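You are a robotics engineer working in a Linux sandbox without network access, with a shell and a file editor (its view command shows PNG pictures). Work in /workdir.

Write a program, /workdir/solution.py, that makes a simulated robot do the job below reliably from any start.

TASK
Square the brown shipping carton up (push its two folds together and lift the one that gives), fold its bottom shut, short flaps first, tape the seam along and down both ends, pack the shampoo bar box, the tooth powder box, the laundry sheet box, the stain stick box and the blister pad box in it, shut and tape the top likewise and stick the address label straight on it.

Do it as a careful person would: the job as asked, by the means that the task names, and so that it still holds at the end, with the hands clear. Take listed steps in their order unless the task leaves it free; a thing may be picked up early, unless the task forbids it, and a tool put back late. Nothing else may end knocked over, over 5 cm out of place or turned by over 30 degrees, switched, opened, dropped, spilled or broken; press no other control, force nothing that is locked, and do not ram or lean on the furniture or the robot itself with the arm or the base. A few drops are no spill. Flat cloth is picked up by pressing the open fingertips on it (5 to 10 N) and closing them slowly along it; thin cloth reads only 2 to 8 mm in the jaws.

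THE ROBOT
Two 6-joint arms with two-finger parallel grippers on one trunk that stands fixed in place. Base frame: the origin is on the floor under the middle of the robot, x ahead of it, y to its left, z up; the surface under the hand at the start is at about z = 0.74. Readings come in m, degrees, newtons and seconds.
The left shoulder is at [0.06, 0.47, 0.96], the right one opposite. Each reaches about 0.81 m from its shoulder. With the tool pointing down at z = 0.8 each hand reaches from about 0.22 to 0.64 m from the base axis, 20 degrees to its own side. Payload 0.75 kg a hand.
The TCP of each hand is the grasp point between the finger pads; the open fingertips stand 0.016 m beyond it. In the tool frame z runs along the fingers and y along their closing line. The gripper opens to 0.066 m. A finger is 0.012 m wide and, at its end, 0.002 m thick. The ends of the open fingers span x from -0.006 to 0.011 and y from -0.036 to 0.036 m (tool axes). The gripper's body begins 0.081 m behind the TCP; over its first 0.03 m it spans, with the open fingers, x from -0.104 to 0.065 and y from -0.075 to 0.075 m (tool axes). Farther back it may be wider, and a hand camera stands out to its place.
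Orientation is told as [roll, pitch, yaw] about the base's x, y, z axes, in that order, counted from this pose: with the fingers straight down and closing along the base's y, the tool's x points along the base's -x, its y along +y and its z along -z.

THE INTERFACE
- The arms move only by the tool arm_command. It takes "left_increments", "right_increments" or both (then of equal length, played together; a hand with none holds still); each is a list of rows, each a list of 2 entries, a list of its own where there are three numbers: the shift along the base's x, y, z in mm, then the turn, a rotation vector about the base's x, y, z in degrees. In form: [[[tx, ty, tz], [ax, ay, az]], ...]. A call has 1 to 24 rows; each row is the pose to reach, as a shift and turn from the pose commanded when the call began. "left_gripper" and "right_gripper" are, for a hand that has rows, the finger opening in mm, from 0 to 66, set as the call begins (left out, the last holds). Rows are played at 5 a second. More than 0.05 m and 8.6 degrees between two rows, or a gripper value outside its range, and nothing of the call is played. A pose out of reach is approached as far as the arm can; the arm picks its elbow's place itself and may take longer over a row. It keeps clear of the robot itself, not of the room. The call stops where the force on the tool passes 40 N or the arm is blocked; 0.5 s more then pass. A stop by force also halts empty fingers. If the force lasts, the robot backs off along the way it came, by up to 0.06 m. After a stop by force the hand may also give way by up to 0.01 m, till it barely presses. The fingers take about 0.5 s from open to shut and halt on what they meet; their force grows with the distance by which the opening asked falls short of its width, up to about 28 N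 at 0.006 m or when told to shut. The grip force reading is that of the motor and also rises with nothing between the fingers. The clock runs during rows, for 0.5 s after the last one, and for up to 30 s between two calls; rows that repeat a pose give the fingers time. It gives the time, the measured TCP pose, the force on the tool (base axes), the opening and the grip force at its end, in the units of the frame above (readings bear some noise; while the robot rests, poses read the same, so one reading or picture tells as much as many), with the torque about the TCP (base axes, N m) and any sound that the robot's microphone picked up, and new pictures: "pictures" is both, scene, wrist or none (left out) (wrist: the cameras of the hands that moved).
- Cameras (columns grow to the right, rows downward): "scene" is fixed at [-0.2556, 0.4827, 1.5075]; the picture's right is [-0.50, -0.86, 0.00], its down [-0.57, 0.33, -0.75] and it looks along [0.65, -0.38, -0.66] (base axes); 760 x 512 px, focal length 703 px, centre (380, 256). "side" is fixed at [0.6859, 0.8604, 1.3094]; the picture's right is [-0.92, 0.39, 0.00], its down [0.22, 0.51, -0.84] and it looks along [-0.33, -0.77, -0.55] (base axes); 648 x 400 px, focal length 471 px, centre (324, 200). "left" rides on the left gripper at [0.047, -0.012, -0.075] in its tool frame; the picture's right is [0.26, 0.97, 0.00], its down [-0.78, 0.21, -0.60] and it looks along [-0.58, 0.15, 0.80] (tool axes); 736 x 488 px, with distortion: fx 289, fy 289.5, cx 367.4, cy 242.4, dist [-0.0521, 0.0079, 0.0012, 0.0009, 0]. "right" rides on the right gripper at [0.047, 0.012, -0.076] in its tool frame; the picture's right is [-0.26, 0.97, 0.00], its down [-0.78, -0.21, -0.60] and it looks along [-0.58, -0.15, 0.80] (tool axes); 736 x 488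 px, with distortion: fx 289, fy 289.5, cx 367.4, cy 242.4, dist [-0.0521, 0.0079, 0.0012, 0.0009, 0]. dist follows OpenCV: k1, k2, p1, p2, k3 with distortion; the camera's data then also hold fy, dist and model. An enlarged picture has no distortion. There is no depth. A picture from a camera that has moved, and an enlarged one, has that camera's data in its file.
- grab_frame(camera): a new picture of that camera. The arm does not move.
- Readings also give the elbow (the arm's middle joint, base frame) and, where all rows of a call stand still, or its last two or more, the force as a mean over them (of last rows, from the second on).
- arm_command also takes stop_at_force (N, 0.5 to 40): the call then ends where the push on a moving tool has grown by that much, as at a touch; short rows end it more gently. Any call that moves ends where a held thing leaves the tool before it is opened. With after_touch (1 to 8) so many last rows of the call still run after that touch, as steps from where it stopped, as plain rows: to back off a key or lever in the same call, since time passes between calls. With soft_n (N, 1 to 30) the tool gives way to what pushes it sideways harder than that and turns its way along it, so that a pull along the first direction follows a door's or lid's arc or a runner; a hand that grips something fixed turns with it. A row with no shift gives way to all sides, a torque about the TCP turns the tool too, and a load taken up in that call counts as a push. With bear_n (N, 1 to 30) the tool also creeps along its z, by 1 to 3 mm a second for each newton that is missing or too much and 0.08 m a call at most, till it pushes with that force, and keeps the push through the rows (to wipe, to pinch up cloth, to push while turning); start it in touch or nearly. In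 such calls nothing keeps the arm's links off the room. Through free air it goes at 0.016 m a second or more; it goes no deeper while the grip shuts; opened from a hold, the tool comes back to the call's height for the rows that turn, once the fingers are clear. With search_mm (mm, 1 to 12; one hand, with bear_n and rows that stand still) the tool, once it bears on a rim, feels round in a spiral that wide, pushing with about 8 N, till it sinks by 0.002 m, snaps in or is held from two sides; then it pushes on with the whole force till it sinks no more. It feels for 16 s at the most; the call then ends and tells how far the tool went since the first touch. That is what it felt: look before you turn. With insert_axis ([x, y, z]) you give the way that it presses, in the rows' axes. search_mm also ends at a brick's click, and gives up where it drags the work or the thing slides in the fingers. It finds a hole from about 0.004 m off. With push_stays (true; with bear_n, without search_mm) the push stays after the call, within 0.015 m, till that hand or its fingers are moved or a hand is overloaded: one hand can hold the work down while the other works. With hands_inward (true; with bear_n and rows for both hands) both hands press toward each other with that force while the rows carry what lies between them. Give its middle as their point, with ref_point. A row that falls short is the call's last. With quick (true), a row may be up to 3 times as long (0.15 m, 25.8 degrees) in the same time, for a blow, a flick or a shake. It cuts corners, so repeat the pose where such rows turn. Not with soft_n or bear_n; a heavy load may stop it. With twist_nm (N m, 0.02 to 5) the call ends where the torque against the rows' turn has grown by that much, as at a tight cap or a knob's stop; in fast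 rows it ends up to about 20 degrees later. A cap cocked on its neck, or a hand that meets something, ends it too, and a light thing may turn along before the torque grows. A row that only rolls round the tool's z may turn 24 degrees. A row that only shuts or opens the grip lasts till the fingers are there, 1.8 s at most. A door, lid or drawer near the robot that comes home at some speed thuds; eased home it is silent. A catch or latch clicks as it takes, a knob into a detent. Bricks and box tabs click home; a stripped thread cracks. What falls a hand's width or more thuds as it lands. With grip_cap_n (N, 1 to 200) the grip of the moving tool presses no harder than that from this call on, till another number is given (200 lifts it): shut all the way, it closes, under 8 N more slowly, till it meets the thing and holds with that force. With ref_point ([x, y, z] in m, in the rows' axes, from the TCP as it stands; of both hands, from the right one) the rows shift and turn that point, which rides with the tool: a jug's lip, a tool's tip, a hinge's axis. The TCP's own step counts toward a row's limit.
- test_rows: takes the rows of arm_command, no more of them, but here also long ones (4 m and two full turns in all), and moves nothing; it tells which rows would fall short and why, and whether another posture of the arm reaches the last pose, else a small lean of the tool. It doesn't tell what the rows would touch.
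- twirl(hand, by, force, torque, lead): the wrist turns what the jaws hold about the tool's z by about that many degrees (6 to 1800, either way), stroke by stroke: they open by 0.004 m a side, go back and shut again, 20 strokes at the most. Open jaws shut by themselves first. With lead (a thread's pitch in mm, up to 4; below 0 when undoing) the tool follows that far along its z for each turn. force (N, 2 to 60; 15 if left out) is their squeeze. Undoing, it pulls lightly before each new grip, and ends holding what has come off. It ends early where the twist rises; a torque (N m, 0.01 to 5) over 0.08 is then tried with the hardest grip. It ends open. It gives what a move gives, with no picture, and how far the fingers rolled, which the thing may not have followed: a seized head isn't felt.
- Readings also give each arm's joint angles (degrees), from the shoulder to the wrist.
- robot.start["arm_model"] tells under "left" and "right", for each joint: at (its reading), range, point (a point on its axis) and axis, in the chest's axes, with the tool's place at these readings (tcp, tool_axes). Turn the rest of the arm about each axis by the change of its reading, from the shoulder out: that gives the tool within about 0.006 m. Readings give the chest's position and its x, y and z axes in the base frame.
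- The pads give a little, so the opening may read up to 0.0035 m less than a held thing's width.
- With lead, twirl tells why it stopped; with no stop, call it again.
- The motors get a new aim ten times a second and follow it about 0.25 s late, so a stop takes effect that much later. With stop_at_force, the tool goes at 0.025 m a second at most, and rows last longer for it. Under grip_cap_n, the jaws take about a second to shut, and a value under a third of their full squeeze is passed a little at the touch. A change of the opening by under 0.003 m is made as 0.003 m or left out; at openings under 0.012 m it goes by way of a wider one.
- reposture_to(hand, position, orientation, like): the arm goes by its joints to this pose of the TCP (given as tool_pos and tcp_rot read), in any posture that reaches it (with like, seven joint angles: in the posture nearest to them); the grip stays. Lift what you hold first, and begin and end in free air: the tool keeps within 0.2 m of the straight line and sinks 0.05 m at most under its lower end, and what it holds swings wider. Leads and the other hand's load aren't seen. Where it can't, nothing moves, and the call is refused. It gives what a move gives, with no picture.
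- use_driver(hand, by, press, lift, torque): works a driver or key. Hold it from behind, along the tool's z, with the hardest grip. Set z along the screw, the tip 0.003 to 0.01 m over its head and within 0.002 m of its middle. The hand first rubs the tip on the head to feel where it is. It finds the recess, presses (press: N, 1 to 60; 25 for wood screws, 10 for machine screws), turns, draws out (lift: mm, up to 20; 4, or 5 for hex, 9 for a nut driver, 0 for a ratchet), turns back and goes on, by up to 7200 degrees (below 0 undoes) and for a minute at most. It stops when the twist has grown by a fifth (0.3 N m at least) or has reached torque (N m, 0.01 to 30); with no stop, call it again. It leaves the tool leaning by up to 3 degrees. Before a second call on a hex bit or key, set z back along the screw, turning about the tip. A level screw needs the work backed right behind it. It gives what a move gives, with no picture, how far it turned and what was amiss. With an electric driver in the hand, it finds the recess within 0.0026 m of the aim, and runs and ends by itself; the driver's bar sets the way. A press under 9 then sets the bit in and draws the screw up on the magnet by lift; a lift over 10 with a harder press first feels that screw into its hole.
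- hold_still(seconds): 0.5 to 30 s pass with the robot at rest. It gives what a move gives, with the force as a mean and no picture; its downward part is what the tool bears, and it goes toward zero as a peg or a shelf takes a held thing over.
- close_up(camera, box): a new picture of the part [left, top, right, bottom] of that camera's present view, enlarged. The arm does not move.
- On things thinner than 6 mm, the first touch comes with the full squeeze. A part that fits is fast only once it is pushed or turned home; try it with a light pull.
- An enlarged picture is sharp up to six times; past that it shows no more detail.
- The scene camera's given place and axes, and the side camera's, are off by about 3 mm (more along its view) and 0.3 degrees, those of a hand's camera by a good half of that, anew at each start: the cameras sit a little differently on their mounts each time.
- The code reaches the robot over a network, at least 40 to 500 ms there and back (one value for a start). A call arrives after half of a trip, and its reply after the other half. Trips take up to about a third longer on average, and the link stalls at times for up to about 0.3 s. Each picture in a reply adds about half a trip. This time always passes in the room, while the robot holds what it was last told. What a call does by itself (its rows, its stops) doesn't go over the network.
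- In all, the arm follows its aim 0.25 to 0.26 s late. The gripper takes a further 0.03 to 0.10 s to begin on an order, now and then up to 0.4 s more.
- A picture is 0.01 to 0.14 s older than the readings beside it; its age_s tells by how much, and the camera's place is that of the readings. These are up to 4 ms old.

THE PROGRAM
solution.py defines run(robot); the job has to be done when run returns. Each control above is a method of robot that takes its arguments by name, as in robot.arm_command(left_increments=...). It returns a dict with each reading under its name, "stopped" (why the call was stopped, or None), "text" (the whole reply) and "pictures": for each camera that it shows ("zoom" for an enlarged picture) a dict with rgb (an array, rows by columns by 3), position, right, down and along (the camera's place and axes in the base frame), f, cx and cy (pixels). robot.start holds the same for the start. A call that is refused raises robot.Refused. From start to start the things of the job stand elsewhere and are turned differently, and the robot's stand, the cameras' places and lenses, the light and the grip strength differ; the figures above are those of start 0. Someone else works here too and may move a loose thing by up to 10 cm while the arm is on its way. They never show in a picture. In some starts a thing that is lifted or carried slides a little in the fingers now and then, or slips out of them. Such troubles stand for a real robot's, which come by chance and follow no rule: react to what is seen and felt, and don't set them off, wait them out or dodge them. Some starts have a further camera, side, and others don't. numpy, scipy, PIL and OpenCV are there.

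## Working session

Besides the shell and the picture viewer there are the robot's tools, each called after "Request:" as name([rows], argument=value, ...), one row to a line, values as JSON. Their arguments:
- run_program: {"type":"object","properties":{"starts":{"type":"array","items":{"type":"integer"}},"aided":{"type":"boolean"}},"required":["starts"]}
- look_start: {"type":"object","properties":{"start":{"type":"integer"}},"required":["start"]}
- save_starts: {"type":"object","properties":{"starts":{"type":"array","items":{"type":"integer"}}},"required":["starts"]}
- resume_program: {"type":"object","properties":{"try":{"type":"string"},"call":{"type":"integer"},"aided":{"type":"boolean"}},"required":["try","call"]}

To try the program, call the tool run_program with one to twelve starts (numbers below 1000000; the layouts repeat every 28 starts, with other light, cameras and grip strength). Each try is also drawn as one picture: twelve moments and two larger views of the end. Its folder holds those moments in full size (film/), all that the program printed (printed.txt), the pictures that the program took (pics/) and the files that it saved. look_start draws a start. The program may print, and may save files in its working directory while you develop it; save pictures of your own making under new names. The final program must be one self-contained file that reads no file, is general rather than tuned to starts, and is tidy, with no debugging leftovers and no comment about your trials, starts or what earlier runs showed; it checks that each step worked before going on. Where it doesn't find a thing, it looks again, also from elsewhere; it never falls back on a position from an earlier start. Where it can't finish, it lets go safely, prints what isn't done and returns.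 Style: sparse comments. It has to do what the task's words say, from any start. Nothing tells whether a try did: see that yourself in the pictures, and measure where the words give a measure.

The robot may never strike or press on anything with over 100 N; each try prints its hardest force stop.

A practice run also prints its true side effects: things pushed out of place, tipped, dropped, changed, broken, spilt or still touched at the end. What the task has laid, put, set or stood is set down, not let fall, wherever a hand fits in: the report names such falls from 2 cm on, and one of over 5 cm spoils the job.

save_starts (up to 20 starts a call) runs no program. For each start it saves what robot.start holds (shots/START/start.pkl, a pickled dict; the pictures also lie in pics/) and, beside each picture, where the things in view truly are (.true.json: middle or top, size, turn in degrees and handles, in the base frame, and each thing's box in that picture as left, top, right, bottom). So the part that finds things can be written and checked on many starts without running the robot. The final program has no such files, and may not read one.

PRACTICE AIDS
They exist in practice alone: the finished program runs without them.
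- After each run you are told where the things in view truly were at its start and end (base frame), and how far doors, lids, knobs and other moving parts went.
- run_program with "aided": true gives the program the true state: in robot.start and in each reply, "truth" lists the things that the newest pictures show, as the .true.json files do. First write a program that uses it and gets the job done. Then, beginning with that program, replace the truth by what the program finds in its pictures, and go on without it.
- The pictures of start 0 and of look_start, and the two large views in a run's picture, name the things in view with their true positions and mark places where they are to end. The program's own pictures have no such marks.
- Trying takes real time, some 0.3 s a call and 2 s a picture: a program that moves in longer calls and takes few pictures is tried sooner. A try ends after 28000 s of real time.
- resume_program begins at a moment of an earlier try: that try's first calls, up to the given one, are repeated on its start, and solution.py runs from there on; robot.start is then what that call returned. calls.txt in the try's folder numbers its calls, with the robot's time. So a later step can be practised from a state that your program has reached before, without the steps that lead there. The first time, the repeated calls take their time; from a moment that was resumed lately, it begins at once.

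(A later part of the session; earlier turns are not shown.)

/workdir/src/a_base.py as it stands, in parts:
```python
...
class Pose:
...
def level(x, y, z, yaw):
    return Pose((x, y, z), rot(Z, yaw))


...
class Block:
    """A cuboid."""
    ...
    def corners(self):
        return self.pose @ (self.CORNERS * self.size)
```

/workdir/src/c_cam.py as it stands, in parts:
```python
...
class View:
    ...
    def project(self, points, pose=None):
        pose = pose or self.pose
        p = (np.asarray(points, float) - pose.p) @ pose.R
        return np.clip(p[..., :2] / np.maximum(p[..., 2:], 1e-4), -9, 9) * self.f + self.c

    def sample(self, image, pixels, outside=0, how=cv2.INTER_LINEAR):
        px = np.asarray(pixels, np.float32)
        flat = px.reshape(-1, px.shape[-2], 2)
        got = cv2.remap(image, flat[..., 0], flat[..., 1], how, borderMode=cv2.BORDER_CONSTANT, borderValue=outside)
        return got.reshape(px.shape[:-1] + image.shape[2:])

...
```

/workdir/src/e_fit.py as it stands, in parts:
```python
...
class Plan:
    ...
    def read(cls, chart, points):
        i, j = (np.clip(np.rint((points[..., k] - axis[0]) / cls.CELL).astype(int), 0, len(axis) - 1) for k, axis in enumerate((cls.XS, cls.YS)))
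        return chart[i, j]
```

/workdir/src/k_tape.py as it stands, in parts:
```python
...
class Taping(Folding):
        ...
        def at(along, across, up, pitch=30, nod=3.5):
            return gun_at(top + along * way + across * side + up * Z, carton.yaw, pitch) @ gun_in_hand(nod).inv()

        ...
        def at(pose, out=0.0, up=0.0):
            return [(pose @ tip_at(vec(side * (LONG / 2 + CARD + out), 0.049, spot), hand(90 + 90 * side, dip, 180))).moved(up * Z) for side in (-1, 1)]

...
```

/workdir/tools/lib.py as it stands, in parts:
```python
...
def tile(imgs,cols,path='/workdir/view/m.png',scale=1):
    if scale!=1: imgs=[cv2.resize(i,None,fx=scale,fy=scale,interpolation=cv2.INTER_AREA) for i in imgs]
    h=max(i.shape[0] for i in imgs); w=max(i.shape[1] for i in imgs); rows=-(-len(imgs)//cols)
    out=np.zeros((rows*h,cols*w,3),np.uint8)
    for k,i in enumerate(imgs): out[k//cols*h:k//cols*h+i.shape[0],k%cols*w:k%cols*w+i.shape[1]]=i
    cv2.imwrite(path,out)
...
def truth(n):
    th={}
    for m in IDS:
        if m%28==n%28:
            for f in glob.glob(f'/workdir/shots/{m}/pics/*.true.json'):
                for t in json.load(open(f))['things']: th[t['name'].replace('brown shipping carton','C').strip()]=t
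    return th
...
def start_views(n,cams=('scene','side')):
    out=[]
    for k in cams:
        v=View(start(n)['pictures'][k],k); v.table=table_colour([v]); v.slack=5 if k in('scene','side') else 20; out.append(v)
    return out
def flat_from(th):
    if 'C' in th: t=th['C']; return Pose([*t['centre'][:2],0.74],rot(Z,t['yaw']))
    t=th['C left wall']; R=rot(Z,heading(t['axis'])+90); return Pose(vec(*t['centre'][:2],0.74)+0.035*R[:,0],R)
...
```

```bash
cd /workdir && cat exp/dev.py; cat tools/lib.py; cat tools/mock.py; cat build.sh; cat exp/e33.py exp/e34.py
```

```text
import json, pickle, time
T0 = time.time()
LOG = open('log.txt', 'w')
def log(*a):
    print(*a, file=LOG, flush=True)
np.set_printoptions(precision=4, suppress=True, linewidth=200)
def r1(v, k=1): return np.round(np.array(v) * k, 1).tolist()
LAYOUTS = {0: [-0.26, 0.48, 1.51], 1: [0.11, 1.27, 2.07], 2: [-0.04, 0.58, 1.73], 3: [0.04, 1.01, 1.65], 4: [0.13, 0.43, 1.66], 5: [0.12, 1.05, 1.7], 6: [0.34, 0.76, 1.49], 7: [-0.44, -0.71, 1.77], 8: [0.35, -0.58, 1.67], 9: [0.5, 0.89, 1.54], 10: [0.86, 1.16, 1.67], 11: [0.75, 0.91, 1.9], 12: [0.16, 0.5, 1.71], 13: [0.32, 0.78, 1.42], 14: [0.24, 0.76, 1.47], 15: [0.21, 0.94, 1.38], 16: [-0.01, 1.51, 1.87], 17: [0.19, 0.57, 1.73], 18: [0.08, -0.73, 1.54], 19: [0.33, -0.48, 1.72], 20: [0.14, 0.85, 1.39], 21: [-0.03, 1.41, 1.94], 22: [0.17, -0.74, 1.52], 23: [-0.56, -0.65, 1.73], 24: [-0.14, -0.66, 1.67], 25: [0.82, -0.57, 1.59], 26: [0.02, 0.6, 1.63], 27: [0.31, 1.0, 1.43]}
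CAL = {12: ([1.2, -3.0, 0.0], -0.1, [[-0.6, -0.5, -0.2, 2.9, -1.1, -0.7], [1.3, 0.6, -0.1, -2.7, -0.6, 4.5]]), 15: ([-10.7, 8.2, 0.0], 0.7, [[-0.2, -0.5, 0.3, -2.6, 3.0, -1.8], [0.6, -0.9, 0.3, 1.3, -1.1, 0.7]]), 23: ([-2.0, -0.9, 0.0], -0.5, [[0.1, -0.3, -0.1, 0.8, -0.3, -2.1], [1.5, -0.7, 0.2, -4.6, 0.0, 1.8]]), 9: ([-3.6, -2.6, 0.0], -0.5, [[-0.6, -0.9, 0.4, 3.3, -0.3, 0.8], [1.4, -0.6, 0.3, -4.6, 0.4, -1.4]]), 2: ([1.7, 0.7, 0.0], -0.4, [[-1.0, -0.4, 0.3, 3.1, -1.9, 1.7], [1.5, -0.4, -0.2, -3.4, -0.8, 2.0]]), 22: ([1.8, 2.6, 0.0], -0.3, [[1.1, -0.3, 0.1, -2.8, -1.7, 1.7], [-0.0, -0.5, -0.4, 0.9, -0.8, 5.3]]), 26: ([-2.5, -5.7, 0.0], -0.0, [[-0.2, -0.5, -0.4, 3.2, -0.8, 1.6], [-0.9, -0.9, 0.5, 1.4, 1.1, -0.3]]), 5: ([-0.6, -1.4, 0.0], -0.4, [[-0.3, -0.4, -0.2, 2.4, -0.8, 1.9], [-2.1, -1.1, 0.3, 5.0, 0.8, 2.2]]), 21: ([-5.8, 4.7, 0.0], 0.4, [[0.6, -0.6, 0.5, -3.5, 0.8, 2.1], [0.2, -1.2, 0.8, 1.0, -1.5, 1.6]])}
class Spy:
    def __init__(s, robot): s.r = robot; s.start = robot.start; s.Refused = robot.Refused; s.n = 0; s.truth = {}; s.last = robot.start; s.rec = []; s.note(robot.start)
    def note(s, r):
        for t in r.get('truth') or []: s.truth[t['name'].replace('brown shipping carton', 'C').strip()] = t
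        if 'left_tool_pos' in r: s.last = r
    def __getattr__(s, name):
        def f(**k):
            r = getattr(s.r, name)(**k); s.n += 1; s.note(r)
            s.rec.append((name, k, {a: b for a, b in r.items() if a not in ('pictures', 'text')}))
            return r
        return f
class Dev(Top):
    def __init__(s, robot):
        s.mock = getattr(robot, 'mock', False) is True
        super().__init__(Spy(robot)); s.truth = s.robot.truth; s.states = {}; s.keep = {}; s.err = (vec(0, 0, 0), 0)
        s.base = 0
        if len(s.fixed) < 2:
            for cam in ('scene', 'side'): s.fixed[cam] = View(s.robot.grab_frame(camera=cam)['pictures'][cam])
    def show(s, tag='', hands=HANDS):
        r = s.robot.last
        out = '[%d] %s t=%.1f rt=%.0f %s' % (s.robot.n, tag, r['t'], time.time() - T0, r.get('stopped') or '')
        for h in hands:
            a = s.arms[h]; p = a.pose
            out += ' | %s %s d=%s r=%s F=%s w=%.1f q=%s' % (h[0], np.round(p.p * 1000).astype(int).tolist(), r1(-a.lag, 1000), r1(rotvec(p.R @ a.goal.R.T)), np.round(r[h + '_ft_force']).astype(int).tolist(), a.width * 1000, np.round(a.q).astype(int).tolist())
        out += ' # ' + s.state()
        extra = [l for l in r['text'].split('\n') if l and not l.startswith(('left_', 'right_', 'chest', 't:', 'stop', 'truth')) and 'joints allow' not in l]
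        if extra: out += ' || ' + ' | '.join(extra)[:200]
        log(out.replace(', ', ' '))
        s.states[s.robot.n] = s.freeze()
    def move(s, left=None, right=None, tag='', **k):
        ok = super().move(left, right, **k)
        s.show(tag, [h for h, p in zip(HANDS, (left, right)) if p is not None or h in (k.get('grip') or {}) or h in (k.get('push') or {})])
        return ok
    def reposture(s, arm, *a, **k):
        super().reposture(arm, *a, **k); s.show('reposture', [arm.name])
    def snap(s, cam='scene', at=None, half=0.25):
        if at is None or cam not in s.fixed: r = s.robot.grab_frame(camera=cam)
        else:
            v = s.fixed[cam]; u, w = v.project(at); hh = v.f[0] * half / norm(v.pose.p - at); hw = hh * v.size[0] / v.size[1]
            r = s.robot.close_up(camera=cam, box=[int(max(0, u - hw)), int(max(0, w - hh)), int(min(v.size[0], u + hw)), int(min(v.size[1], w + hh))])
        log('[%d] picture' % s.robot.n, cam)
    def state(s):
        T = s.truth
        out = ' '.join('%s=%s' % (''.join(w[0] for w in k.split()[1:]), t['now']) for k, t in sorted(T.items()) if k.startswith('C ') and 'now' in t and k not in ('C back wall', 'C right wall') and abs(t['now']) > 0.45)
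        if 'C' in T: t = T['C']; out += ' C=%s/%d/%d' % (np.round(np.array(t['centre']) * 1000).astype(int).tolist(), t['yaw'], t.get('tilt', 0))
        return out
    @property
    def theta(s): return s.truth['C left wall']['now']
    def true_flat(s):
        th = s.truth
        if 'C' in th: t = th['C']; return Pose([*t['centre'][:2], 0.74], rot(Z, t['yaw']))
        t = th['C left wall']; R = rot(Z, heading(t['axis']) + 90); return Pose(vec(*t['centre'][:2], 0.74) + 0.035 * R[:, 0], R)
    def cal(s):
        F0 = s.true_flat()
        if s.mock:
            globals()['calibrate'] = lambda v, f: (f, 1, 0)
        F, ok, doubt = s.calibrate(F0)
        log('cal', r1(F.p - F0.p, 1000), r1(heading(F.R[:, 0]) - heading(F0.R[:, 0])), round(ok, 2), [r1(a.offset) for a in s.arms.values()])
        return F
    def cached(s, n):
        dp, dy, offs = CAL[n]
        for a, o in zip(s.arms.values(), offs): a.offset = vec(*o); a.let_be()
        s.left.drift[1], s.right.drift[1] = 0.13, 0.38
        s.err = (vec(*dp) / 1000, dy)
        return s.flat()
    def flat(s):
        F = s.true_flat()
        return F.moved(s.err[0]).turned(Z, s.err[1])
    def done(s):
        pickle.dump(s.robot.rec, open('rec.pkl', 'wb')); pickle.dump(s.states, open('states.pkl', 'wb'))
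    def freeze(s):
        def plain(v):
            if isinstance(v, Pose): return ('Pose', v.p.tolist(), v.R.tolist())
            if isinstance(v, np.ndarray): return ('arr', v.tolist())
            if isinstance(v, dict): return {k: plain(x) for k, x in v.items()}
            if isinstance(v, (list, tuple)): return [plain(x) for x in v]
            return v.item() if isinstance(v, np.generic) else v
        arms = {h: {k: v for k, v in vars(a).items() if k not in ('chain', 'told', 'q', 'width', 'force')} for h, a in s.arms.items()}
        return plain(dict(arms=arms, keep=s.keep, n=s.robot.n, truth=s.truth))
    def thaw(s, state):
        def back(v):
            if isinstance(v, tuple): return Pose(v[1], v[2]) if v[0] == 'Pose' else np.array(v[1])
            if isinstance(v, dict): return {k: back(x) for k, x in v.items()}
            return [back(x) for x in v] if isinstance(v, list) else v
        state = back(state)
        for h, a in s.arms.items(): vars(a).update(state['arms'][h])
        s.keep, s.robot.n = state['keep'], state['n'] + s.robot.n
        for k, v in state['truth'].items(): s.truth.setdefault(k, v)
    def seen(s):
        s.fresh = {}
        for cam in s.fixed:
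            r = s.robot.grab_frame(camera=cam)
            for t in r.get('truth') or []:
                if 'carton' in t['name']: s.fresh[t['name'].replace('brown shipping carton', 'C').strip()] = t
    def t_carton(s, guess):
        """Fit the carton's true pose to the parts in view; give it in the frame nearest to the guess."""
        if s.mock: return guess
        s.seen(); T = s.fresh; names = ['front', 'right', 'back', 'left']
        th = next((t['now'] if 'back' not in k else 180 - t['now'] for k, t in T.items() if k.endswith('wall')), s.theta)
        best = None
        for S in (np.eye(3), rot(Z, 180), rot(X, 180), rot(Y, 180)):
            def make(x): return Carton(Pose(guess.pose.p + x[:3], from_rotvec(x[3:]) @ guess.pose.R @ S), th)
            def res(x):
                c, out = make(x), []
                for k, n in enumerate(names):
                    t = T.get('C' if k == 0 else 'C %s wall' % n)
                    if t: out += list(c.hinge(k) @ vec(0, CARD / 2, -(HALF_SHORT if k % 2 else HALF_LONG)) - t['centre'])
                    for end, w in ((1, 'bottom'), (-1, 'top')):
                        t = T.get('C %s %s flap' % (n, w))
                        if t: out += list(c.flap(k, t['now'], end) @ vec(0, CARD / 2, FLAP / 2) - t['centre'])
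                return np.r_[out, x[3:] * 1e-4]
            f = least_squares(res, np.zeros(6), x_scale=[.001] * 3 + [1] * 3, max_nfev=8)
            if best is None or f.cost < best[0].cost: best = f, make(f.x), S
        f, c, S = best
        c = Carton(Pose(c.pose.p, c.pose.R @ S), th if S[2, 2] > 0 else 180 - th)
        log('carton', r1(c.pose.p, 1000), 'yaw', r1(heading(c.pose.R[:, 0])), 'z', np.round(c.pose.R[:, 2], 2), 'th', th, 'parts', len(T), 'res', r1(np.abs(f.fun).max(), 1000), s.state())
        c.pose = c.pose.moved(s.err[0])
        return c
    def t_held(s, guess):
        """The gun's pose in the hand, from the truth."""
        g = s.truth.get('red tape gun')
        if s.mock or not g: return guess
        P = s.right.pose; c = P.inv() @ (np.array(g['centre']) + s.err[0]); a = P.R.T @ unit(np.array(g['centre']) - g['handles'][0])
        dip, side = np.degrees(np.arctan2(-a[0], a[2])), np.degrees(np.arcsin(a[1])) - 9.9
        R = aim(toward(0, dip), Y).T @ rot(Z, side)
        log('held', r1(c, 1000), 'dip %.1f side %.1f w %.1f' % (dip, side, s.right.width * 1000), s.robot.last['right_ft_torque'])
        return Pose(c, R)
    def t_roller(s, c=None):
        if s.mock: s.rips += 1; return
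        if not s.truth.get('red tape gun'): return
        c = c or s.taped
        G = s.right.pose @ s.t_held(None); L = c.pose.inv() @ G; r = L @ ROLLER - (HALF_LONG + CARD) * Z
        log('   roller', r1(r, 1000), 'pitch %.1f yaw %.1f tilt %.1f' % (np.degrees(np.arctan2(-L.R[2, 0], -L.R[0, 0])), np.degrees(np.arcsin(-L.R[0, 2])), np.degrees(np.arcsin(L.R[2, 2]))))
    edge = 0.29
    def t_moved(s, name, pose):
        if s.mock: s.robot.r.start['truth'] = [dict(t, centre=pose.p.tolist(), yaw=heading(pose.R[:, 0])) if t['name'] == name + ' box' else t for t in s.robot.r.start['truth']]
    def t_boxes(s, c=None):
        if not s.mock and c is None: s.seen()
        out = {k: Block(Pose(np.array(t['centre']) + s.err[0], rot(Z, t['yaw'])), SIZES[k]) for k in SIZES for t in [s.truth.get(k + ' box')] if t}
        log('boxes', *['%s%s/%d/%d' % (k[:2], np.round(1000 * (c.pose.inv() @ b.pose.p if c else b.pose.p)).astype(int).tolist(), wrap(b.yaw - (c.yaw if c else 0), 180), s.truth[k + ' box'].get('tilt', 0)) for k, b in out.items() if not c or norm(b.pose.p - c.pose.p) < 0.16])
        return out
def layout(robot):
    p = robot.start['pictures']['scene']['position']
    return min(LAYOUTS, key=lambda k: norm(np.array(p) - LAYOUTS[k]))

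def gun_truth(d):
    if d.mock: return Pose([0.574,-0.251,0.769],rot(Z,8))
    d.robot.grab_frame(camera='right'); t=d.truth['red tape gun']; log('gun',t['centre'],t['yaw'],t['tilt'])
    return Pose([*t['centre'][:2],0.769],rot(Z,t['yaw'])).moved(d.err[0])
def resumed(robot):
    d=Dev(robot); n=min(LAYOUTS,key=lambda k:norm(d.fixed['scene'].pose.p-LAYOUTS[k]))
    d.err=(vec(*CAL[n][0])/1000,0)
    if not d.mock: d.thaw(STATES[n])
    return d
import os
MY=float(os.environ.get('MY',0))
import sys,pickle,json,glob,os,time,numpy as np
for f in sorted(glob.glob('/workdir/src/*.py')):
    if os.path.basename(f)[0]<=os.environ.get('UPTO','z'): exec(compile(open(f).read(),f,'exec'))
np.set_printoptions(precision=2,suppress=True,linewidth=220)
PAL=np.array([(170,200,210),(255,255,255),(40,90,150),(0,140,255),(0,0,255),(0,255,255),(0,200,0),(200,200,0),(255,0,0),(255,0,255),(30,30,30),(90,90,90)],np.uint8)
def load(path):
    path=path.replace('.png','').replace('.json','')
    p=json.load(open(path+'.json')); p['rgb']=cv2.imread(path+'.png')[...,::-1].copy()
    return View(p,path.split('_')[-1])
def draw(v,blocks,img=None,col=(0,0,255),scale=1):
    if img is None: img=cv2.resize(v.rgb[...,::-1],None,fx=scale,fy=scale,interpolation=cv2.INTER_CUBIC)
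    for b in blocks:
        c=b.corners()
        if v.depth(c).min()<0.01: continue
        px=np.round(((v.project(c)+0.5)*scale-0.5)*16).astype(np.int32)
        for a in range(8):
            for bit in(1,2,4):
                if not a&bit: cv2.line(img,tuple(px[a].tolist()),tuple(px[a+bit].tolist()),col,1,cv2.LINE_AA,4)
    return img
def tile(imgs,cols,path='/workdir/view/m.png',scale=1):
    if scale!=1: imgs=[cv2.resize(i,None,fx=scale,fy=scale,interpolation=cv2.INTER_AREA) for i in imgs]
    h=max(i.shape[0] for i in imgs); w=max(i.shape[1] for i in imgs); rows=-(-len(imgs)//cols)
    out=np.zeros((rows*h,cols*w,3),np.uint8)
    for k,i in enumerate(imgs): out[k//cols*h:k//cols*h+i.shape[0],k%cols*w:k%cols*w+i.shape[1]]=i
    cv2.imwrite(path,out)
IDS=sorted(int(x) for x in os.listdir('/workdir/shots'))
def truth(n):
    th={}
    for m in IDS:
        if m%28==n%28:
            for f in glob.glob(f'/workdir/shots/{m}/pics/*.true.json'):
                for t in json.load(open(f))['things']: th[t['name'].replace('brown shipping carton','C').strip()]=t
    return th
def start(n): return pickle.load(open(f'/workdir/shots/{n}/start.pkl','rb'))
def start_views(n,cams=('scene','side')):
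    out=[]
    for k in cams:
        v=View(start(n)['pictures'][k],k); v.table=table_colour([v]); v.slack=5 if k in('scene','side') else 20; out.append(v)
    return out
def flat_from(th):
    if 'C' in th: t=th['C']; return Pose([*t['centre'][:2],0.74],rot(Z,t['yaw']))
    t=th['C left wall']; R=rot(Z,heading(t['axis'])+90); return Pose(vec(*t['centre'][:2],0.74)+0.035*R[:,0],R)
def flat_of(n): return flat_from(truth(n))
"""Kinematic dry run of solution.py: python3 tools/mock.py START"""
import sys,pickle,json,glob,os,numpy as np
src=open('/workdir/solution.py').read()
os.makedirs('/tmp/mock',exist_ok=True); os.chdir('/tmp/mock')
G={'__name__':'sol'}; exec(compile(src,'solution.py','exec'),G)
Pose,Chain,from_rpy,to_rpy,from_rotvec,HANDS=[G[k] for k in 'Pose Chain from_rpy to_rpy from_rotvec HANDS'.split()]
class Mock:
    mock=True
    class Refused(Exception): pass
    def __init__(s,n):
        s.start=pickle.load(open(f'/workdir/shots/{n}/start.pkl','rb'))
        th={}
        for f in glob.glob(f'/workdir/shots/{n}/pics/*.true.json'):
            for t in json.load(open(f))['things']: th[t['name']]=t
        if os.path.exists('/workdir/tools/guns.json'):
            g=json.load(open('/workdir/tools/guns.json')).get(str(n))
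            if g: th['red tape gun']=g
        s.start['truth']=list(th.values())
        s.ch={h:Chain(s.start['arm_model'][h],np.array([0,0,.96])) for h in HANDS}
        s.q={h:s.ch[h].at.copy() for h in HANDS}; s.p={h:G['Arm'](h,s.start).sent for h in HANDS}
        s.w={h:0.066 for h in HANDS}; s.t=0; s.n=0
    def reply(s,pics=False):
        r=dict(s.start); r['t']=s.t; r['text']=''
        for h in HANDS:
            r[h+'_tool_pos']=s.p[h].p.tolist(); r[h+'_tcp_rot']=to_rpy(s.p[h].R).tolist(); r[h+'_joint angles']=np.insert(s.q[h],2,0).tolist(); r[h+'_gripper_width']=s.w[h]
        r['pictures']=dict(s.start['pictures'],zoom=s.start['pictures']['scene'])
        return r
    def check(s,h,p,q,m,k):
        msg=[]
        if m<1: msg.append('limit %.0f q=%s'%(m,np.round(q)))
        if np.abs(q-s.q[h]).max()>25: msg.append('jump %s->%s'%(np.round(s.q[h]),np.round(q)))
        body=p@np.array([[x,y,z] for x,z in((-0.03,-0.081),(0.03,-0.081),(0.03,-0.13),(-0.03,-0.13)) for y in(-0.075,0.075)]+[[-0.104,y,z] for y in(-0.03,0.03) for z in(-0.081,-0.13)]+[[0.065,0,-0.081],[0.04,0,-0.2],[-0.04,0,-0.2],[0,0.04,-0.2],[0,-0.04,-0.2]])
        if body[:,2].min()<0.745: msg.append('table %.3f'%body[:,2].min())
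        if ((body[:,0]<0.185)&(body[:,2]<0.845)).any(): msg.append('platform')
        if msg and (s.n,h) not in s.said: s.said.add((s.n,h)); print('call',s.n,'row',k,h,msg)
    said=set()
    def arm_command(s,**a):
        s.n+=1
        for h in HANDS:
            rows=a.get(h+'_increments')
            if rows is None: continue
            assert 1<=len(rows)<=24
            c=s.p[h]
            for k,(d,r) in enumerate(rows):
                p=Pose(c.p+np.array(d)/1000,from_rotvec(r)@c.R)
                g=s.p[h].gap(p)
                assert a.get('quick') or (g[0]<0.0501 and g[1]<8.6),(s.n,g)
                q,m=s.ch[h].solve(p,s.q[h]); s.check(h,p,q,m,k); s.q[h]=q; s.p[h]=p
            if a.get(h+'_gripper') is not None: s.w[h]=a[h+'_gripper']/1000
            n=len(rows)
        s.t+=0.2*n+0.7
        return s.reply()
    def reposture_to(s,hand,position,orientation,like=None):
        s.n+=1; p=Pose(position,from_rpy(orientation))
        q,m=s.ch[hand].solve(p,None if like is None else np.delete(like,2)); s.q[hand]=q; s.check(hand,p,q,m,0); s.p[hand]=p; s.t+=3
        return s.reply()
    def grab_frame(s,**a): s.n+=1; return s.reply()
    def close_up(s,**a): s.n+=1; return s.reply()
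    def hold_still(s,seconds): s.n+=1; s.t+=seconds; return s.reply()
for n in sys.argv[1:]:
    m=Mock(int(n)); m.said=set(); G['run'](m); print('start',n,'calls',m.n,'t %.0f'%m.t)
#!/bin/bash
# usage: build.sh exp/file.py  (dev build)
cd /workdir; for f in src/*.py exp/dev.py "$@"; do cat $f; echo; echo; done > solution.py; python3 -m py_compile solution.py
def run(robot):
    d=resumed(robot); L,arm=d.left,d.right
    try:
        c=d.t_carton(Carton(Pose([0.39,MY,TABLE+HALF_LONG+CARD],rot(Z,-90))))
        t=d.truth['address label']; lab=Pose(np.array(t['centre'])+d.err[0],rot(Z,t['yaw']+90))
        def lt(tag):
            d.robot.grab_frame(camera='side'); log(tag,{k:v for k,v in d.truth['address label'].items() if k not in('name','box')})
        grasp=tip_at(vec(-0.057+0.018,0,0),hand(0,20,90))
        arm.point=vec(0.0025,0,0.016); g=lab@grasp; way=lab.R[:,0]
        d.swing(L.goal.moved(0.1*Y+0.06*Z),g.moved(-0.04*way+0.12*Z),grip={'right':30})
        d.move(right=g.moved(-0.035*way)); d.settle(arm); d.robot.grab_frame(camera='right')
        d.move(right=g,speed=0.04); d.snap('side',lab.p,0.1)
        d.move(grip={'right':0},rest=4); d.snap('side',lab.p,0.1); lt('shut')
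        d.move(right=g.moved(-0.01*way+0.015*Z),speed=0.03); d.snap('side',lab.p,0.1); lt('up')
        d.move(right=g.moved(-0.03*way+0.05*Z),speed=0.04); d.snap('side',lab.p,0.1); lt('up')
        d.move(right=g.moved(-0.03*way+0.12*Z),speed=0.06); d.snap('side',lab.p+0.1*Z,0.1); lt('up'); d.robot.grab_frame(camera='right')
        goal=c.pose@Pose(vec(0.05,0.02,HALF_LONG+CARD),rot(Z,180))@grasp
        d.swing(right=goal.moved(0.1*Z),speed=0.12); d.snap('side',goal.p+0.05*Z,0.13); d.snap('scene',goal.p+0.05*Z,0.13); lt('over'); log(r1(arm.tip,1000))
        d.keep['c']=c.pose; d.keep['goal']=goal; d.snap('scene',vec(0.8,-0.1,0.8),0.12); d.show()
    finally: d.done()
def run(robot):
    d=resumed(robot); L,arm=d.left,d.right
    try:
        c=d.t_carton(Carton(Pose([0.39,MY,TABLE+HALF_LONG+CARD],rot(Z,-90))))
        def lt(tag):
            d.robot.grab_frame(camera='side'); t=d.truth['address label']; log(tag,r1(c.pose.inv()@(np.array(t['centre'])+d.err[0])-(HALF_LONG+CARD)*Z,1000),'yaw',t['yaw']-c.yaw,{k:v for k,v in t.items() if k not in('name','box','centre','size','yaw')})
        spot=c.pose@Pose(vec(0,-0.04,HALF_LONG+CARD))
        at=lambda back,up,dip: spot@tip_at(vec(0.039+back,0,up),hand(180,dip,90))
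        press=lambda u,up=0: spot@tip_at(vec(u,0,up),hand(0,47,180),-0.0025)
        L.point=vec(-0.0025,0,0.016)
        d.swing(press(-0.1,0.07),at(-0.018,0.075,20),grip={'left':50}); d.settle(arm); lt('over')
        d.move(right=[at(-0.018,0.052,20),at(-0.012,0.04,21)],speed=0.03); lt('touch'); d.snap('side',spot.p,0.1)
        d.move(right=[at(-0.005,0.025,23),at(0,0.008,25)],speed=0.03); lt('laid'); d.snap('side',spot.p,0.1)
        d.move([press(-0.045,0.03),press(-0.045)],speed=0.06); d.move(push={'left':-5*Z}); lt('pressed')
        d.move(press(0.0),speed=0.04); lt('slid'); d.snap('side',spot.p,0.1)
        d.move(right=at(0,0.013,25),grip={'right':12},rest=2); lt('open'); d.snap('side',spot.p,0.1)
        d.move(right=at(0.025,0.013,25),speed=0.02); lt('back'); d.snap('side',spot.p,0.1)
        d.move(right=at(0.07,0.03,25),speed=0.04); lt('away'); d.snap('side',spot.p,0.1)
        d.move(right=at(0.15,0.1,25))
        d.move(press(0.05),speed=0.04); lt('slid'); d.snap('side',spot.p,0.1)
        d.move(press(0.05,0.02),push={'left':0}); d.move([press(-0.05,0.02),press(-0.05)],grip={'left':16}); d.move(push={'left':-5*Z}); d.move(press(0.05),speed=0.04)
        d.move(push={'left':0}); d.move(press(-0.1,0.12)); lt('end'); d.snap('side',spot.p,0.1); d.snap('scene',spot.p,0.1)
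    finally: d.done()
```

```bash
cd /workdir && for i in 21 22 23 24 25 26 27 28 29 30 31 32; do echo "## e$i"; cat exp/e$i.py; done; cat tools/layouts3.py; cat tools/maps.py | head -40; ls view | head -50; cat tools/guns.json | head -c 600
```

```text
## e21
def run(robot):
    d=Dev(robot); L,Rt=d.left,d.right
    try:
        n=layout(robot); F=d.cached(n); d.square(F,137)
        m=F@vec(0.085,0,0)
        tube=d.t_carton(Carton(Pose(F@vec(0.155,0,0.085),np.column_stack([F.R[:,0],Z,-F.R[:,1]])),73))
        place=Carton(Pose([0.39,np.clip(0,m[1]-0.03,m[1]+0.03),TABLE+HALF],rot(Z,-90)),tube.corner)
        d.stand(tube,place)
        c=d.t_carton(place)
        if c.pose.R[2,2]<0.95: return
        c=d.fold(c); d.snap('scene',c.pose.p,0.2)
        d.swing(right=Pose([0.4,-0.3,1.0],TOOL0),grip={'right':66}); d.robot.grab_frame(camera='right'); d.keep['c']=d.t_carton(c).pose
    finally: d.done()
## e22
def run(robot):
    d=Dev(robot); d.err=(vec(-0.0036,-0.0026,0),0); L,Rt=d.left,d.right
    try:
        if not d.mock: d.thaw(STATES[9])
        c=d.t_carton(Carton(Pose([0.408,-0.017,TABLE+HALF],rot(Z,-86)),90)); t=c.pose.R[:,0]; s=heading(t)
        o=c.pose@vec(0,0,HALF_LONG+CARD); g=d.t_held(gun_grasp(28).inv()).inv()
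        T=lambda u,h,pitch: gun_at(o+u*t+h*Z,s,pitch)@g
        if d.mock: d.reposture(Rt,T(0,0.03,35))
        Rt.point=g.inv()@ROLLER
        def go(*path,**k):
            d.move(right=[T(*p) for p in path],**{'speed':0.04,'rest':1,**k},tag=str(path[-1])); d.t_roller(c)
        go((0.15,-0.012,33),push={'left':-20*Z}); go((0.135,-0.012,33)); 
        for f in (4,7,10): go((0.13,-0.012,33),push={'right':-f*t})
        d.snap('side',o+0.1*t,0.13)
        go((0.13,-0.035,33)); go((0.13,-0.06,33)); go((0.13,-0.08,33)); d.snap('side',o+0.1*t,0.13)
        go((0.15,-0.08,33),push={'right':0}); go((0.19,-0.02,35)); go((0.22,0.04,40)); 
        d.snap('side',o+0.1*t,0.13); d.t_carton(c)
    finally: d.done()
## e23
def run(robot):
    d=Dev(robot); L,Rt=d.left,d.right
    try:
        n=min(LAYOUTS,key=lambda k:norm(d.fixed['scene'].pose.p-LAYOUTS[k]))
        d.err=(vec(*CAL[n][0])/1000,0)
        if not d.mock: d.thaw(STATES[n])
        c=d.t_carton(Carton(Pose([0.39,0,TABLE+HALF],rot(Z,-90)),73))
        if d.robot.n<44: d.fold_short(c)
        c=d.t_carton(Carton(c.pose,88))
        if not d.mock and min(d.truth['C %s bottom flap'%k]['now'] for k in('left','right'))<50: return
        d.break_long(c); c=d.t_carton(c)
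        if not d.mock and (d.truth['C front bottom flap']['now']<25 or c.pose.R[2,2]<0.999): return
        d.shut_long(c)
        d.swing(right=Pose([0.4,-0.3,1.0],TOOL0),grip={'right':66}); d.robot.grab_frame(camera='right'); d.keep['c']=d.t_carton(c).pose; d.show()
    finally: d.done()
## e24
def gun_truth(d):
    if d.mock: return Pose([0.574,-0.251,0.769],rot(Z,8))
    d.robot.grab_frame(camera='right'); t=d.truth['red tape gun']; log('gun',t['centre'],t['yaw'],t['tilt'])
    return Pose([*t['centre'][:2],0.769],rot(Z,t['yaw'])).moved(d.err[0])
def run(robot):
    d=Dev(robot); L,Rt=d.left,d.right
    try:
        n=min(LAYOUTS,key=lambda k:norm(d.fixed['scene'].pose.p-LAYOUTS[k]))
        d.err=(vec(*CAL[n][0])/1000,0)
        if not d.mock: d.thaw(STATES[n])
        c=d.t_carton(Carton(Pose([0.39,MY,TABLE+HALF],rot(Z,-90))))
        if d.mock: d.reposture(L,astride_seam(c,-0.08))
        d.move(push={'left':-20*Z}); G=gun_truth(d); d.take_gun(G); d.draw_tape(c); d.snap('side',c.pose.p,0.2)
        d.move(push={'left':0}); d.move(L.goal.moved(0.08*Z))
        d.put_gun(G); gun_truth(d)

        c=d.t_carton(c); c=d.turn_about(c); d.snap('scene',c.pose.p,0.2); d.keep['c']=c.pose; d.keep['G']=G; d.show()
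    finally: d.done()
import os
MY=float(os.environ.get('MY',0))
## e25
def run(robot):
    d=resumed(robot); L,Rt=d.left,d.right
    try:
        c=d.t_carton(Carton(Pose([0.39,MY,TABLE+HALF],rot(Z,-90))))
        G=Pose([0.574,-0.249,0.769],rot(Z,11)).moved(d.err[0])
        d.move(right=Rt.goal.moved(0.05*Z-0.1*Y))
        d.hold_seam(c); d.take_gun(G); d.draw_tape(c); d.snap('side',c.pose.p,0.2); d.leave_seam()
        d.put_gun(Pose([0.574,-0.251,0.769],rot(Z,8)).moved(d.err[0])); gun_truth(d)
        c=d.t_carton(c); d.snap('scene',c.pose.p,0.2)
        place=Pose([0.39,0.02+MY,TABLE+0.0555],rot(Z,-90))
        d.flip(c,place); c=d.t_carton(Carton(place)); d.snap('scene',c.pose.p,0.2); d.show()
    finally: d.done()
## e26
def run(robot):
    d=resumed(robot); L,arm=d.left,d.right
    try:
        c=d.t_carton(Carton(Pose([0.39,MY,TABLE+HALF],rot(Z,-90))))
        way,side=c.pose.R[:,0],c.pose.R[:,1]; top=c.pose@vec(0,0,HALF_LONG+CARD)
        def at(u,v,up,pitch=30,nod=3.5,tilt=-1):
            p=top+u*way+v*side+up*Z
            return gun_at(p,c.yaw,pitch).turned(way,tilt,p)@gun_in_hand(nod).inv()
        arm.point=gun_in_hand(3.5)@ROLLER
        def go(tag,p,push=None,**k):
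            Machine.move(d,right=p,push=None if push is None else {'right':push},**{'speed':0.04,**k})
            t=d.robot.last['text']; log('tap',tag,t.split('heard')[-1].split('\n')[0].upper() if 'heard' in t else '',r1(-arm.lag,1000)); d.t_roller(c)
        go('over',at(-0.01,-0.02,0.04)); go('press',at(-0.01,-0.02,0.012),-5*Z); go('seat',at(-0.01,0,0.012))
        for u in np.arange(0.01,0.111,0.02): go('cell %.2f'%u,at(u,0,0.012))
        go('lift',at(0.11,0,0.04),0)
        w=lambda u,v,h: at(u,v,h,14,-3,0)
        go('out',[at(0.16,-0.01,0.035),w(0.16,-0.015,-0.02),w(0.136,-0.015,-0.02)],speed=0.06)
        arm.point=gun_in_hand(-3)@ROLLER
        go('press',w(0.136,-0.015,-0.02),-6*way); go('seat',w(0.136,0,-0.012))
        for h in(-0.032,-0.052): go('wall',w(0.136,0,h))
        go('off',w(0.155,0,-0.052),0); go('snap',at(0.19,0,0.06,40,-3),speed=0.08)
        d.snap('side',c.pose.p,0.15)
        go('over',[at(0.1,0,0.08,35),at(-0.01,-0.02,0.04,tilt=-9)],speed=0.12); go('press',at(-0.01,-0.02,0.012,tilt=-9),-5*Z); go('seat',at(-0.01,0,0.012,tilt=-9))
        for u in np.arange(0.01,0.071,0.02): go('cell %.2f'%u,at(u,0,0.012,tilt=-9))
        go('lift',at(0.07,0,0.04),0)
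    finally: d.done()
## e27
def run(robot):
    d=resumed(robot); L,Rt=d.left,d.right
    try:
        if not d.mock: L.resume(); Rt.resume()
        c=d.t_carton(Carton(Pose([0.39,MY,TABLE+HALF],rot(Z,-90))))
        for arm in d.arms.values(): arm.point=vec(0.0025,0,0.016)
        def at(pose,tilt,out=0.0,z=0.02):
            return [pose@tip_at(vec(side*(LONG/2+CARD+out),0,z),hand(90+90*side,tilt,180),0.0025+0.005*np.clip(tilt/10,-1,1)) for side in(-1,1)]
        d.reposture(Rt,at(c.pose,30,0.03,0.15)[1])
        d.swing(*at(c.pose,30,0.03,0.12),grip={'left':66,'right':66})
        for tilt,f in((0,8),(30,8),(30,16)):
            way=c.pose.R[:,0]
            d.move(*at(c.pose,tilt,0.015)); d.settle(L,Rt,tries=1)
            d.move(*at(c.pose,tilt),speed=0.03,tag='touch')
            d.move(push={'left':f*way,'right':-f*way},tag='squeeze %d %d'%(tilt,f))
            d.move(*at(c.pose.moved(0.025*Z),tilt),speed=0.03,tag='lift'); d.t_carton(c)
            d.move(*at(c.pose.moved(0.025*Z),tilt),rest=10,tag='wait'); d.t_carton(c); d.snap('scene',c.pose.p,0.2)
            d.move(*at(c.pose,tilt),speed=0.03); d.move(push={'left':0,'right':0}); d.move(*at(c.pose,tilt,0.015)); c=d.t_carton(c)
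    finally: d.done()
## e28
def run(robot):
    d=resumed(robot); L,Rt=d.left,d.right
    try:
        if not d.mock: L.resume(); Rt.resume()
        c=d.t_carton(Carton(Pose([0.39,MY,TABLE+HALF],rot(Z,-90))))
        def at(pose,tilt,roll,out=0.0,z=0.02):
            return [pose@tip_at(vec(side*(LONG/2+CARD+out),0,z),hand(90+90*side,tilt,roll),0.0075 if roll else -0.0025) for side in(-1,1)]
        d.reposture(Rt,at(c.pose,30,180,0.03,0.15)[1])
        d.swing(*at(c.pose,10,180,0.03,0.12))
        c=d.flip(c,Pose([0.39,0.02,TABLE+HALF_LONG+CARD],rot(Z,-90)))
        d.snap('scene',c.pose.p,0.2); d.snap('side',c.pose.p,0.2); d.keep['c']=c.pose; d.show()
    finally: d.done()
## e29
def run(robot):
    d=resumed(robot); L,Rt=d.left,d.right
    try:
        c=d.t_carton(Carton(Pose([0.39,MY,TABLE+HALF_LONG+CARD],rot(Z,-90))))
        d.move(L.goal.moved(0.12*Z),Rt.goal.moved(0.12*Z))
        d.swing(Pose([0.35,0.3,1.02],TOOL0),Pose([0.33,-0.4,1.0],TOOL0))
        d.pack(c)
        d.keep['c']=c.pose; d.snap('scene',c.pose.p,0.2); d.show()
    finally: d.done()
## e30
def run(robot):
    d=resumed(robot); L,Rt=d.left,d.right
    try:
        d.robot.grab_frame(camera='scene'); t=d.truth['address label']; p=np.array(t['centre']); log(t); log(d.truth.get('label feeder'))
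        d.snap('scene',p,0.09); d.snap('side',p,0.09)
        d.swing(right=Pose(p-0.09*X+0.07*Z,hand(0,90)),grip={'right':66}); d.robot.grab_frame(camera='right'); log(d.truth['address label'],d.truth.get('label feeder'))
        d.swing(Pose([0.52,0.12,1.0],hand(-10,70))); d.robot.grab_frame(camera='left')
    finally: d.done()
## e31
def run(robot):
    d=Dev(robot); L,Rt=d.left,d.right
    try:
        n=layout(robot); d.cached(n); out=[]
        v=d.fixed['scene']; p=vec(0.42,0.22,0.97); look=unit(p+0.08*Z-v.pose.p); f=unit(-Z-look*(-Z@look))
        for closing in(np.cross(f,look),look):
            R=aim(f,closing)
            if L.chain.solve(Pose(p,R))[1]<20: R=aim(f,-closing)
            d.swing(Pose(p,R),grip={'left':50},rest=2); d.snap('scene',p-0.09*f,0.14); out.append((L.pose.p,L.pose.R))
        pickle.dump(out,open('poses.pkl','wb'))
    finally: d.done()
## e32
def run(robot):
    d=resumed(robot); L,Rt=d.left,d.right
    try:
        if not d.mock: L.resume(); Rt.resume()
        L.load=[]
        c=d.t_carton(Carton(Pose([0.39,MY,TABLE+HALF_LONG+CARD],rot(Z,-90))))
        d.move(L.goal.moved(0.03*Z))
        d.fold_short(c); c=d.t_carton(c); d.snap('scene',c.pose.p,0.2)
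        d.break_long(c); c=d.t_carton(c)
        d.shut_long(c); d.snap('scene',c.pose.p,0.2)
        d.swing(right=Pose([0.4,-0.3,1.0],TOOL0),grip={'right':66}); c=d.t_carton(c)
        G=gun_truth(d); d.keep['G']=G; d.keep['c']=c.pose; d.show()
        if not d.mock and d.truth['C front top flap']['now']<80: return
        d.move(push={'left':-20*Z}); d.take_gun(G); d.draw_tape(c); d.snap('side',c.pose.p,0.2)
        d.leave_seam(); d.put_gun(G); G=gun_truth(d)
        c=d.t_carton(c); c=d.turn_about(c); d.snap('scene',c.pose.p,0.2); d.keep['c']=c.pose; d.show()
    finally: d.done()
exec(open('/workdir/tools/lib.py').read())
for n in range(28):
    th=truth(n); F=flat_from(th); m=F@vec(0.085,0,0); s=start(n)
    g=th.get('red tape gun'); l=th.get('address label')
    b=' '.join('%s(%d,%d)'%(k[:2],t['centre'][0]*100,t['centre'][1]*100) for k,t in th.items() if k.endswith('box') and 'goal' not in k)
    print(n,'flat %d,%d/%d'%(m[0]*100,m[1]*100,heading(F.R[:,0])),'gun %s'%(g and (np.round(np.array(g['centre'][:2])*100).tolist(),g['yaw']),),'lab %s'%(l and '%d,%d/%d'%(l['centre'][0]*100,l['centre'][1]*100,l['yaw'])),b)
exec(open('/workdir/tools/lib.py').read())
ims=[]
for n in range(int(sys.argv[1]),int(sys.argv[2])):
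    s=start(n); S=0.004
    xs=np.arange(0.9,0.1,-S); ys=np.arange(0.75,-0.75,-S); Yg,Xg=np.meshgrid(ys,xs); P=np.dstack([Xg,Yg,0*Xg+0.75])
    a,b=[View(s['pictures'][k]) for k in('scene','side')]
    A,B=[v.sample(np.ascontiguousarray(v.rgb),v.project(P)) for v in(a,b)]
    im=np.where((A.max(2)<60)[...,None],B,A)[...,::-1].copy()
    px=lambda p:(int((0.75-p[1])/S),int((0.9-p[0])/S))
    cv2.circle(im,px((0.39,0)),int(0.155/S),(0,255,0),1)
    for k,t in truth(n).items():
        if k.endswith('box') and 'goal' not in k or 'label' in k or 'gun' in k: cv2.circle(im,px(t['centre']),2,(255,0,255),-1)
    cv2.putText(im,str(n),(3,14),0,0.5,(0,0,255),1); ims.append(im)
tile(ims,4)
m.png
m0.png
m1.png
m2.pngcat: tools/guns.json: No such file or directory
```

```bash
cd /workdir && cat > tools/maps.py <<'E'
exec(open('/workdir/tools/lib.py').read())
ims=[]
for n in range(int(sys.argv[1]),int(sys.argv[2])):
    S=0.004
    xs=np.arange(0.86,0.14,-S); ys=np.arange(0.72,-0.72,-S); Yg,Xg=np.meshgrid(ys,xs); P=np.dstack([Xg,Yg,0*Xg+0.75])
    a,b=start_views(n)
    A,B=[v.sample(np.ascontiguousarray(v.rgb),v.project(P)) for v in(a,b)]
    im=np.where((A.max(2)<60)[...,None],B,A)[...,::-1].copy()
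    px=lambda p:(int((0.72-p[1])/S),int((0.86-p[0])/S))
    cv2.circle(im,px((0.39,0)),int(0.155/S),(0,255,0),1)
    th=truth(n)
    def poly(b,col): cv2.polylines(im,[np.array([px(p) for p in b.corners()[[0,2,6,4]]])],True,col,1)
    for k,t in th.items():
        if k.endswith('box') and 'goal' not in k: poly(Block(level(*t['centre'],t['yaw']),BOXES[k[:-4]][1]),(255,0,255))
        if 'gun' in k:
            for g in GUN[:3]: poly(g.at(level(*t['centre'],t['yaw'])),(0,0,255))
        if k=='address label': poly(LABEL.at(level(*t['centre'],t['yaw']+90)),(255,0,0))
    poly(FLAT.at(flat_from(th)@Pose((0.085,0,0))),(0,255,255))
    cv2.putText(im,str(n),(3,14),0,0.5,(0,0,255),1); ims.append(im)
tile(ims,4)
E
UPTO=f python tools/maps.py 0 28; UPTO=f python tools/layouts3.py
```

```text
0 flat 43,0/-98 gun None lab 52,-45/-78 sh(27,30) to(38,28) la(29,47) st(49,26) bl(45,43)
1 flat 33,-9/-83 gun None lab 59,-45/-121 sh(30,19) to(36,36) la(50,33) st(24,33) bl(55,14)
2 flat 35,0/-90 gun ([41.0, -26.0], 10.0) lab 47,-44/-114 sh(27,50) to(44,49) la(39,30) st(57,13) bl(54,39)
3 flat 45,-3/-89 gun None lab 56,-48/-90 sh(35,23) to(52,40) la(35,42) st(68,28) bl(67,17)
4 flat 45,-3/-89 gun None lab 56,-48/-90 sh(34,21) to(34,33) la(43,34) st(53,23) bl(65,20)
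5 flat 35,-4/-92 gun None lab 62,-48/-102 sh(39,43) to(27,45) la(36,31) st(63,8) bl(55,20)
6 flat 45,-7/-114 gun None lab 46,-58/-62 sh(57,20) to(31,42) la(28,13) st(57,34) bl(40,30)
7 flat 40,5/9 gun None lab 43,-46/-128 sh(35,50) to(27,27) la(38,35) st(46,29) bl(50,45)
8 flat 41,7/-112 gun None lab 47,-40/-109 sh(27,34) to(36,50) la(46,39) st(63,13) bl(56,43)
9 flat 44,0/-93 gun None lab 53,-45/-97 sh(37,37) to(51,35) la(59,46) st(54,56) bl(73,30)
10 flat 45,12/-90 gun ([49.0, -16.0], 17.0) lab 50,-35/-122 sh(41,45) to(31,41) la(52,56) st(64,41) bl(55,43)
11 flat 50,6/-89 gun ([52.0, -24.0], 10.0) lab 61,-38/-90 sh(36,34) to(37,52) la(48,38) st(60,41) bl(73,41)
12 flat 46,1/-91 gun None lab 61,-43/-90 sh(57,34) to(41,40) la(71,35) st(65,18) bl(60,45)
13 flat 43,-20/-58 gun ([46.0, -54.0], 12.0) lab 67,-55/-89 sh(31,5) to(42,8) la(46,38) st(52,16) bl(65,-15)
14 flat 36,-2/-93 gun ([38.0, -31.0], 19.0) lab 49,-50/-112 sh(42,24) to(24,38) la(60,7) st(42,42) bl(57,25)
15 flat 43,13/-88 gun None lab 68,-30/-81 sh(63,48) to(49,56) la(37,46) st(64,14) bl(70,35)
16 flat 40,12/-77 gun ([50.0, -21.0], 3.0) lab 47,-34/-79 sh(25,38) to(35,59) la(48,53) st(36,46) bl(59,23)
17 flat 29,-1/-89 gun None lab 52,-45/-69 sh(38,48) to(26,48) la(31,31) st(57,35) bl(56,7)
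18 flat 42,-6/-63 gun None lab 55,-49/-86 sh(34,30) to(34,44) la(48,43) st(47,26) bl(62,26)
19 flat 50,11/-86 gun None lab 53,-39/-77 sh(44,38) to(46,58) la(70,45) st(70,17) bl(59,39)
20 flat 46,7/-78 gun None lab 39,-39/-116 sh(38,39) to(27,37) la(40,50) st(68,21) bl(61,35)
21 flat 43,9/-85 gun None lab 63,-36/-74 sh(39,42) to(41,57) la(57,41) st(69,47) bl(69,26)
22 flat 40,-4/-85 gun None lab 56,-48/-90 sh(33,30) to(33,44) la(43,28) st(66,17) bl(56,31)
23 flat 49,5/-90 gun ([44.0, -28.0], -3.0) lab 43,-46/-82 sh(30,19) to(34,46) la(44,51) st(64,31) bl(38,31)
24 flat 40,-3/-89 gun ([42.0, -34.0], 10.0) lab 51,-48/-90 sh(26,31) to(50,23) la(57,37) st(44,40) bl(60,-6)
25 flat 45,6/-89 gun None lab 56,-38/-90 sh(40,38) to(63,39) la(67,17) st(62,5) bl(67,30)
26 flat 41,6/-95 gun None lab 64,-30/-75 sh(49,53) to(38,49) la(30,34) st(45,38) bl(56,40)
27 flat 38,8/-112 gun ([49.0, -17.0], 23.0) lab 45,-38/-83 sh(47,63) to(32,60) la(28,40) st(51,39) bl(52,53)
```

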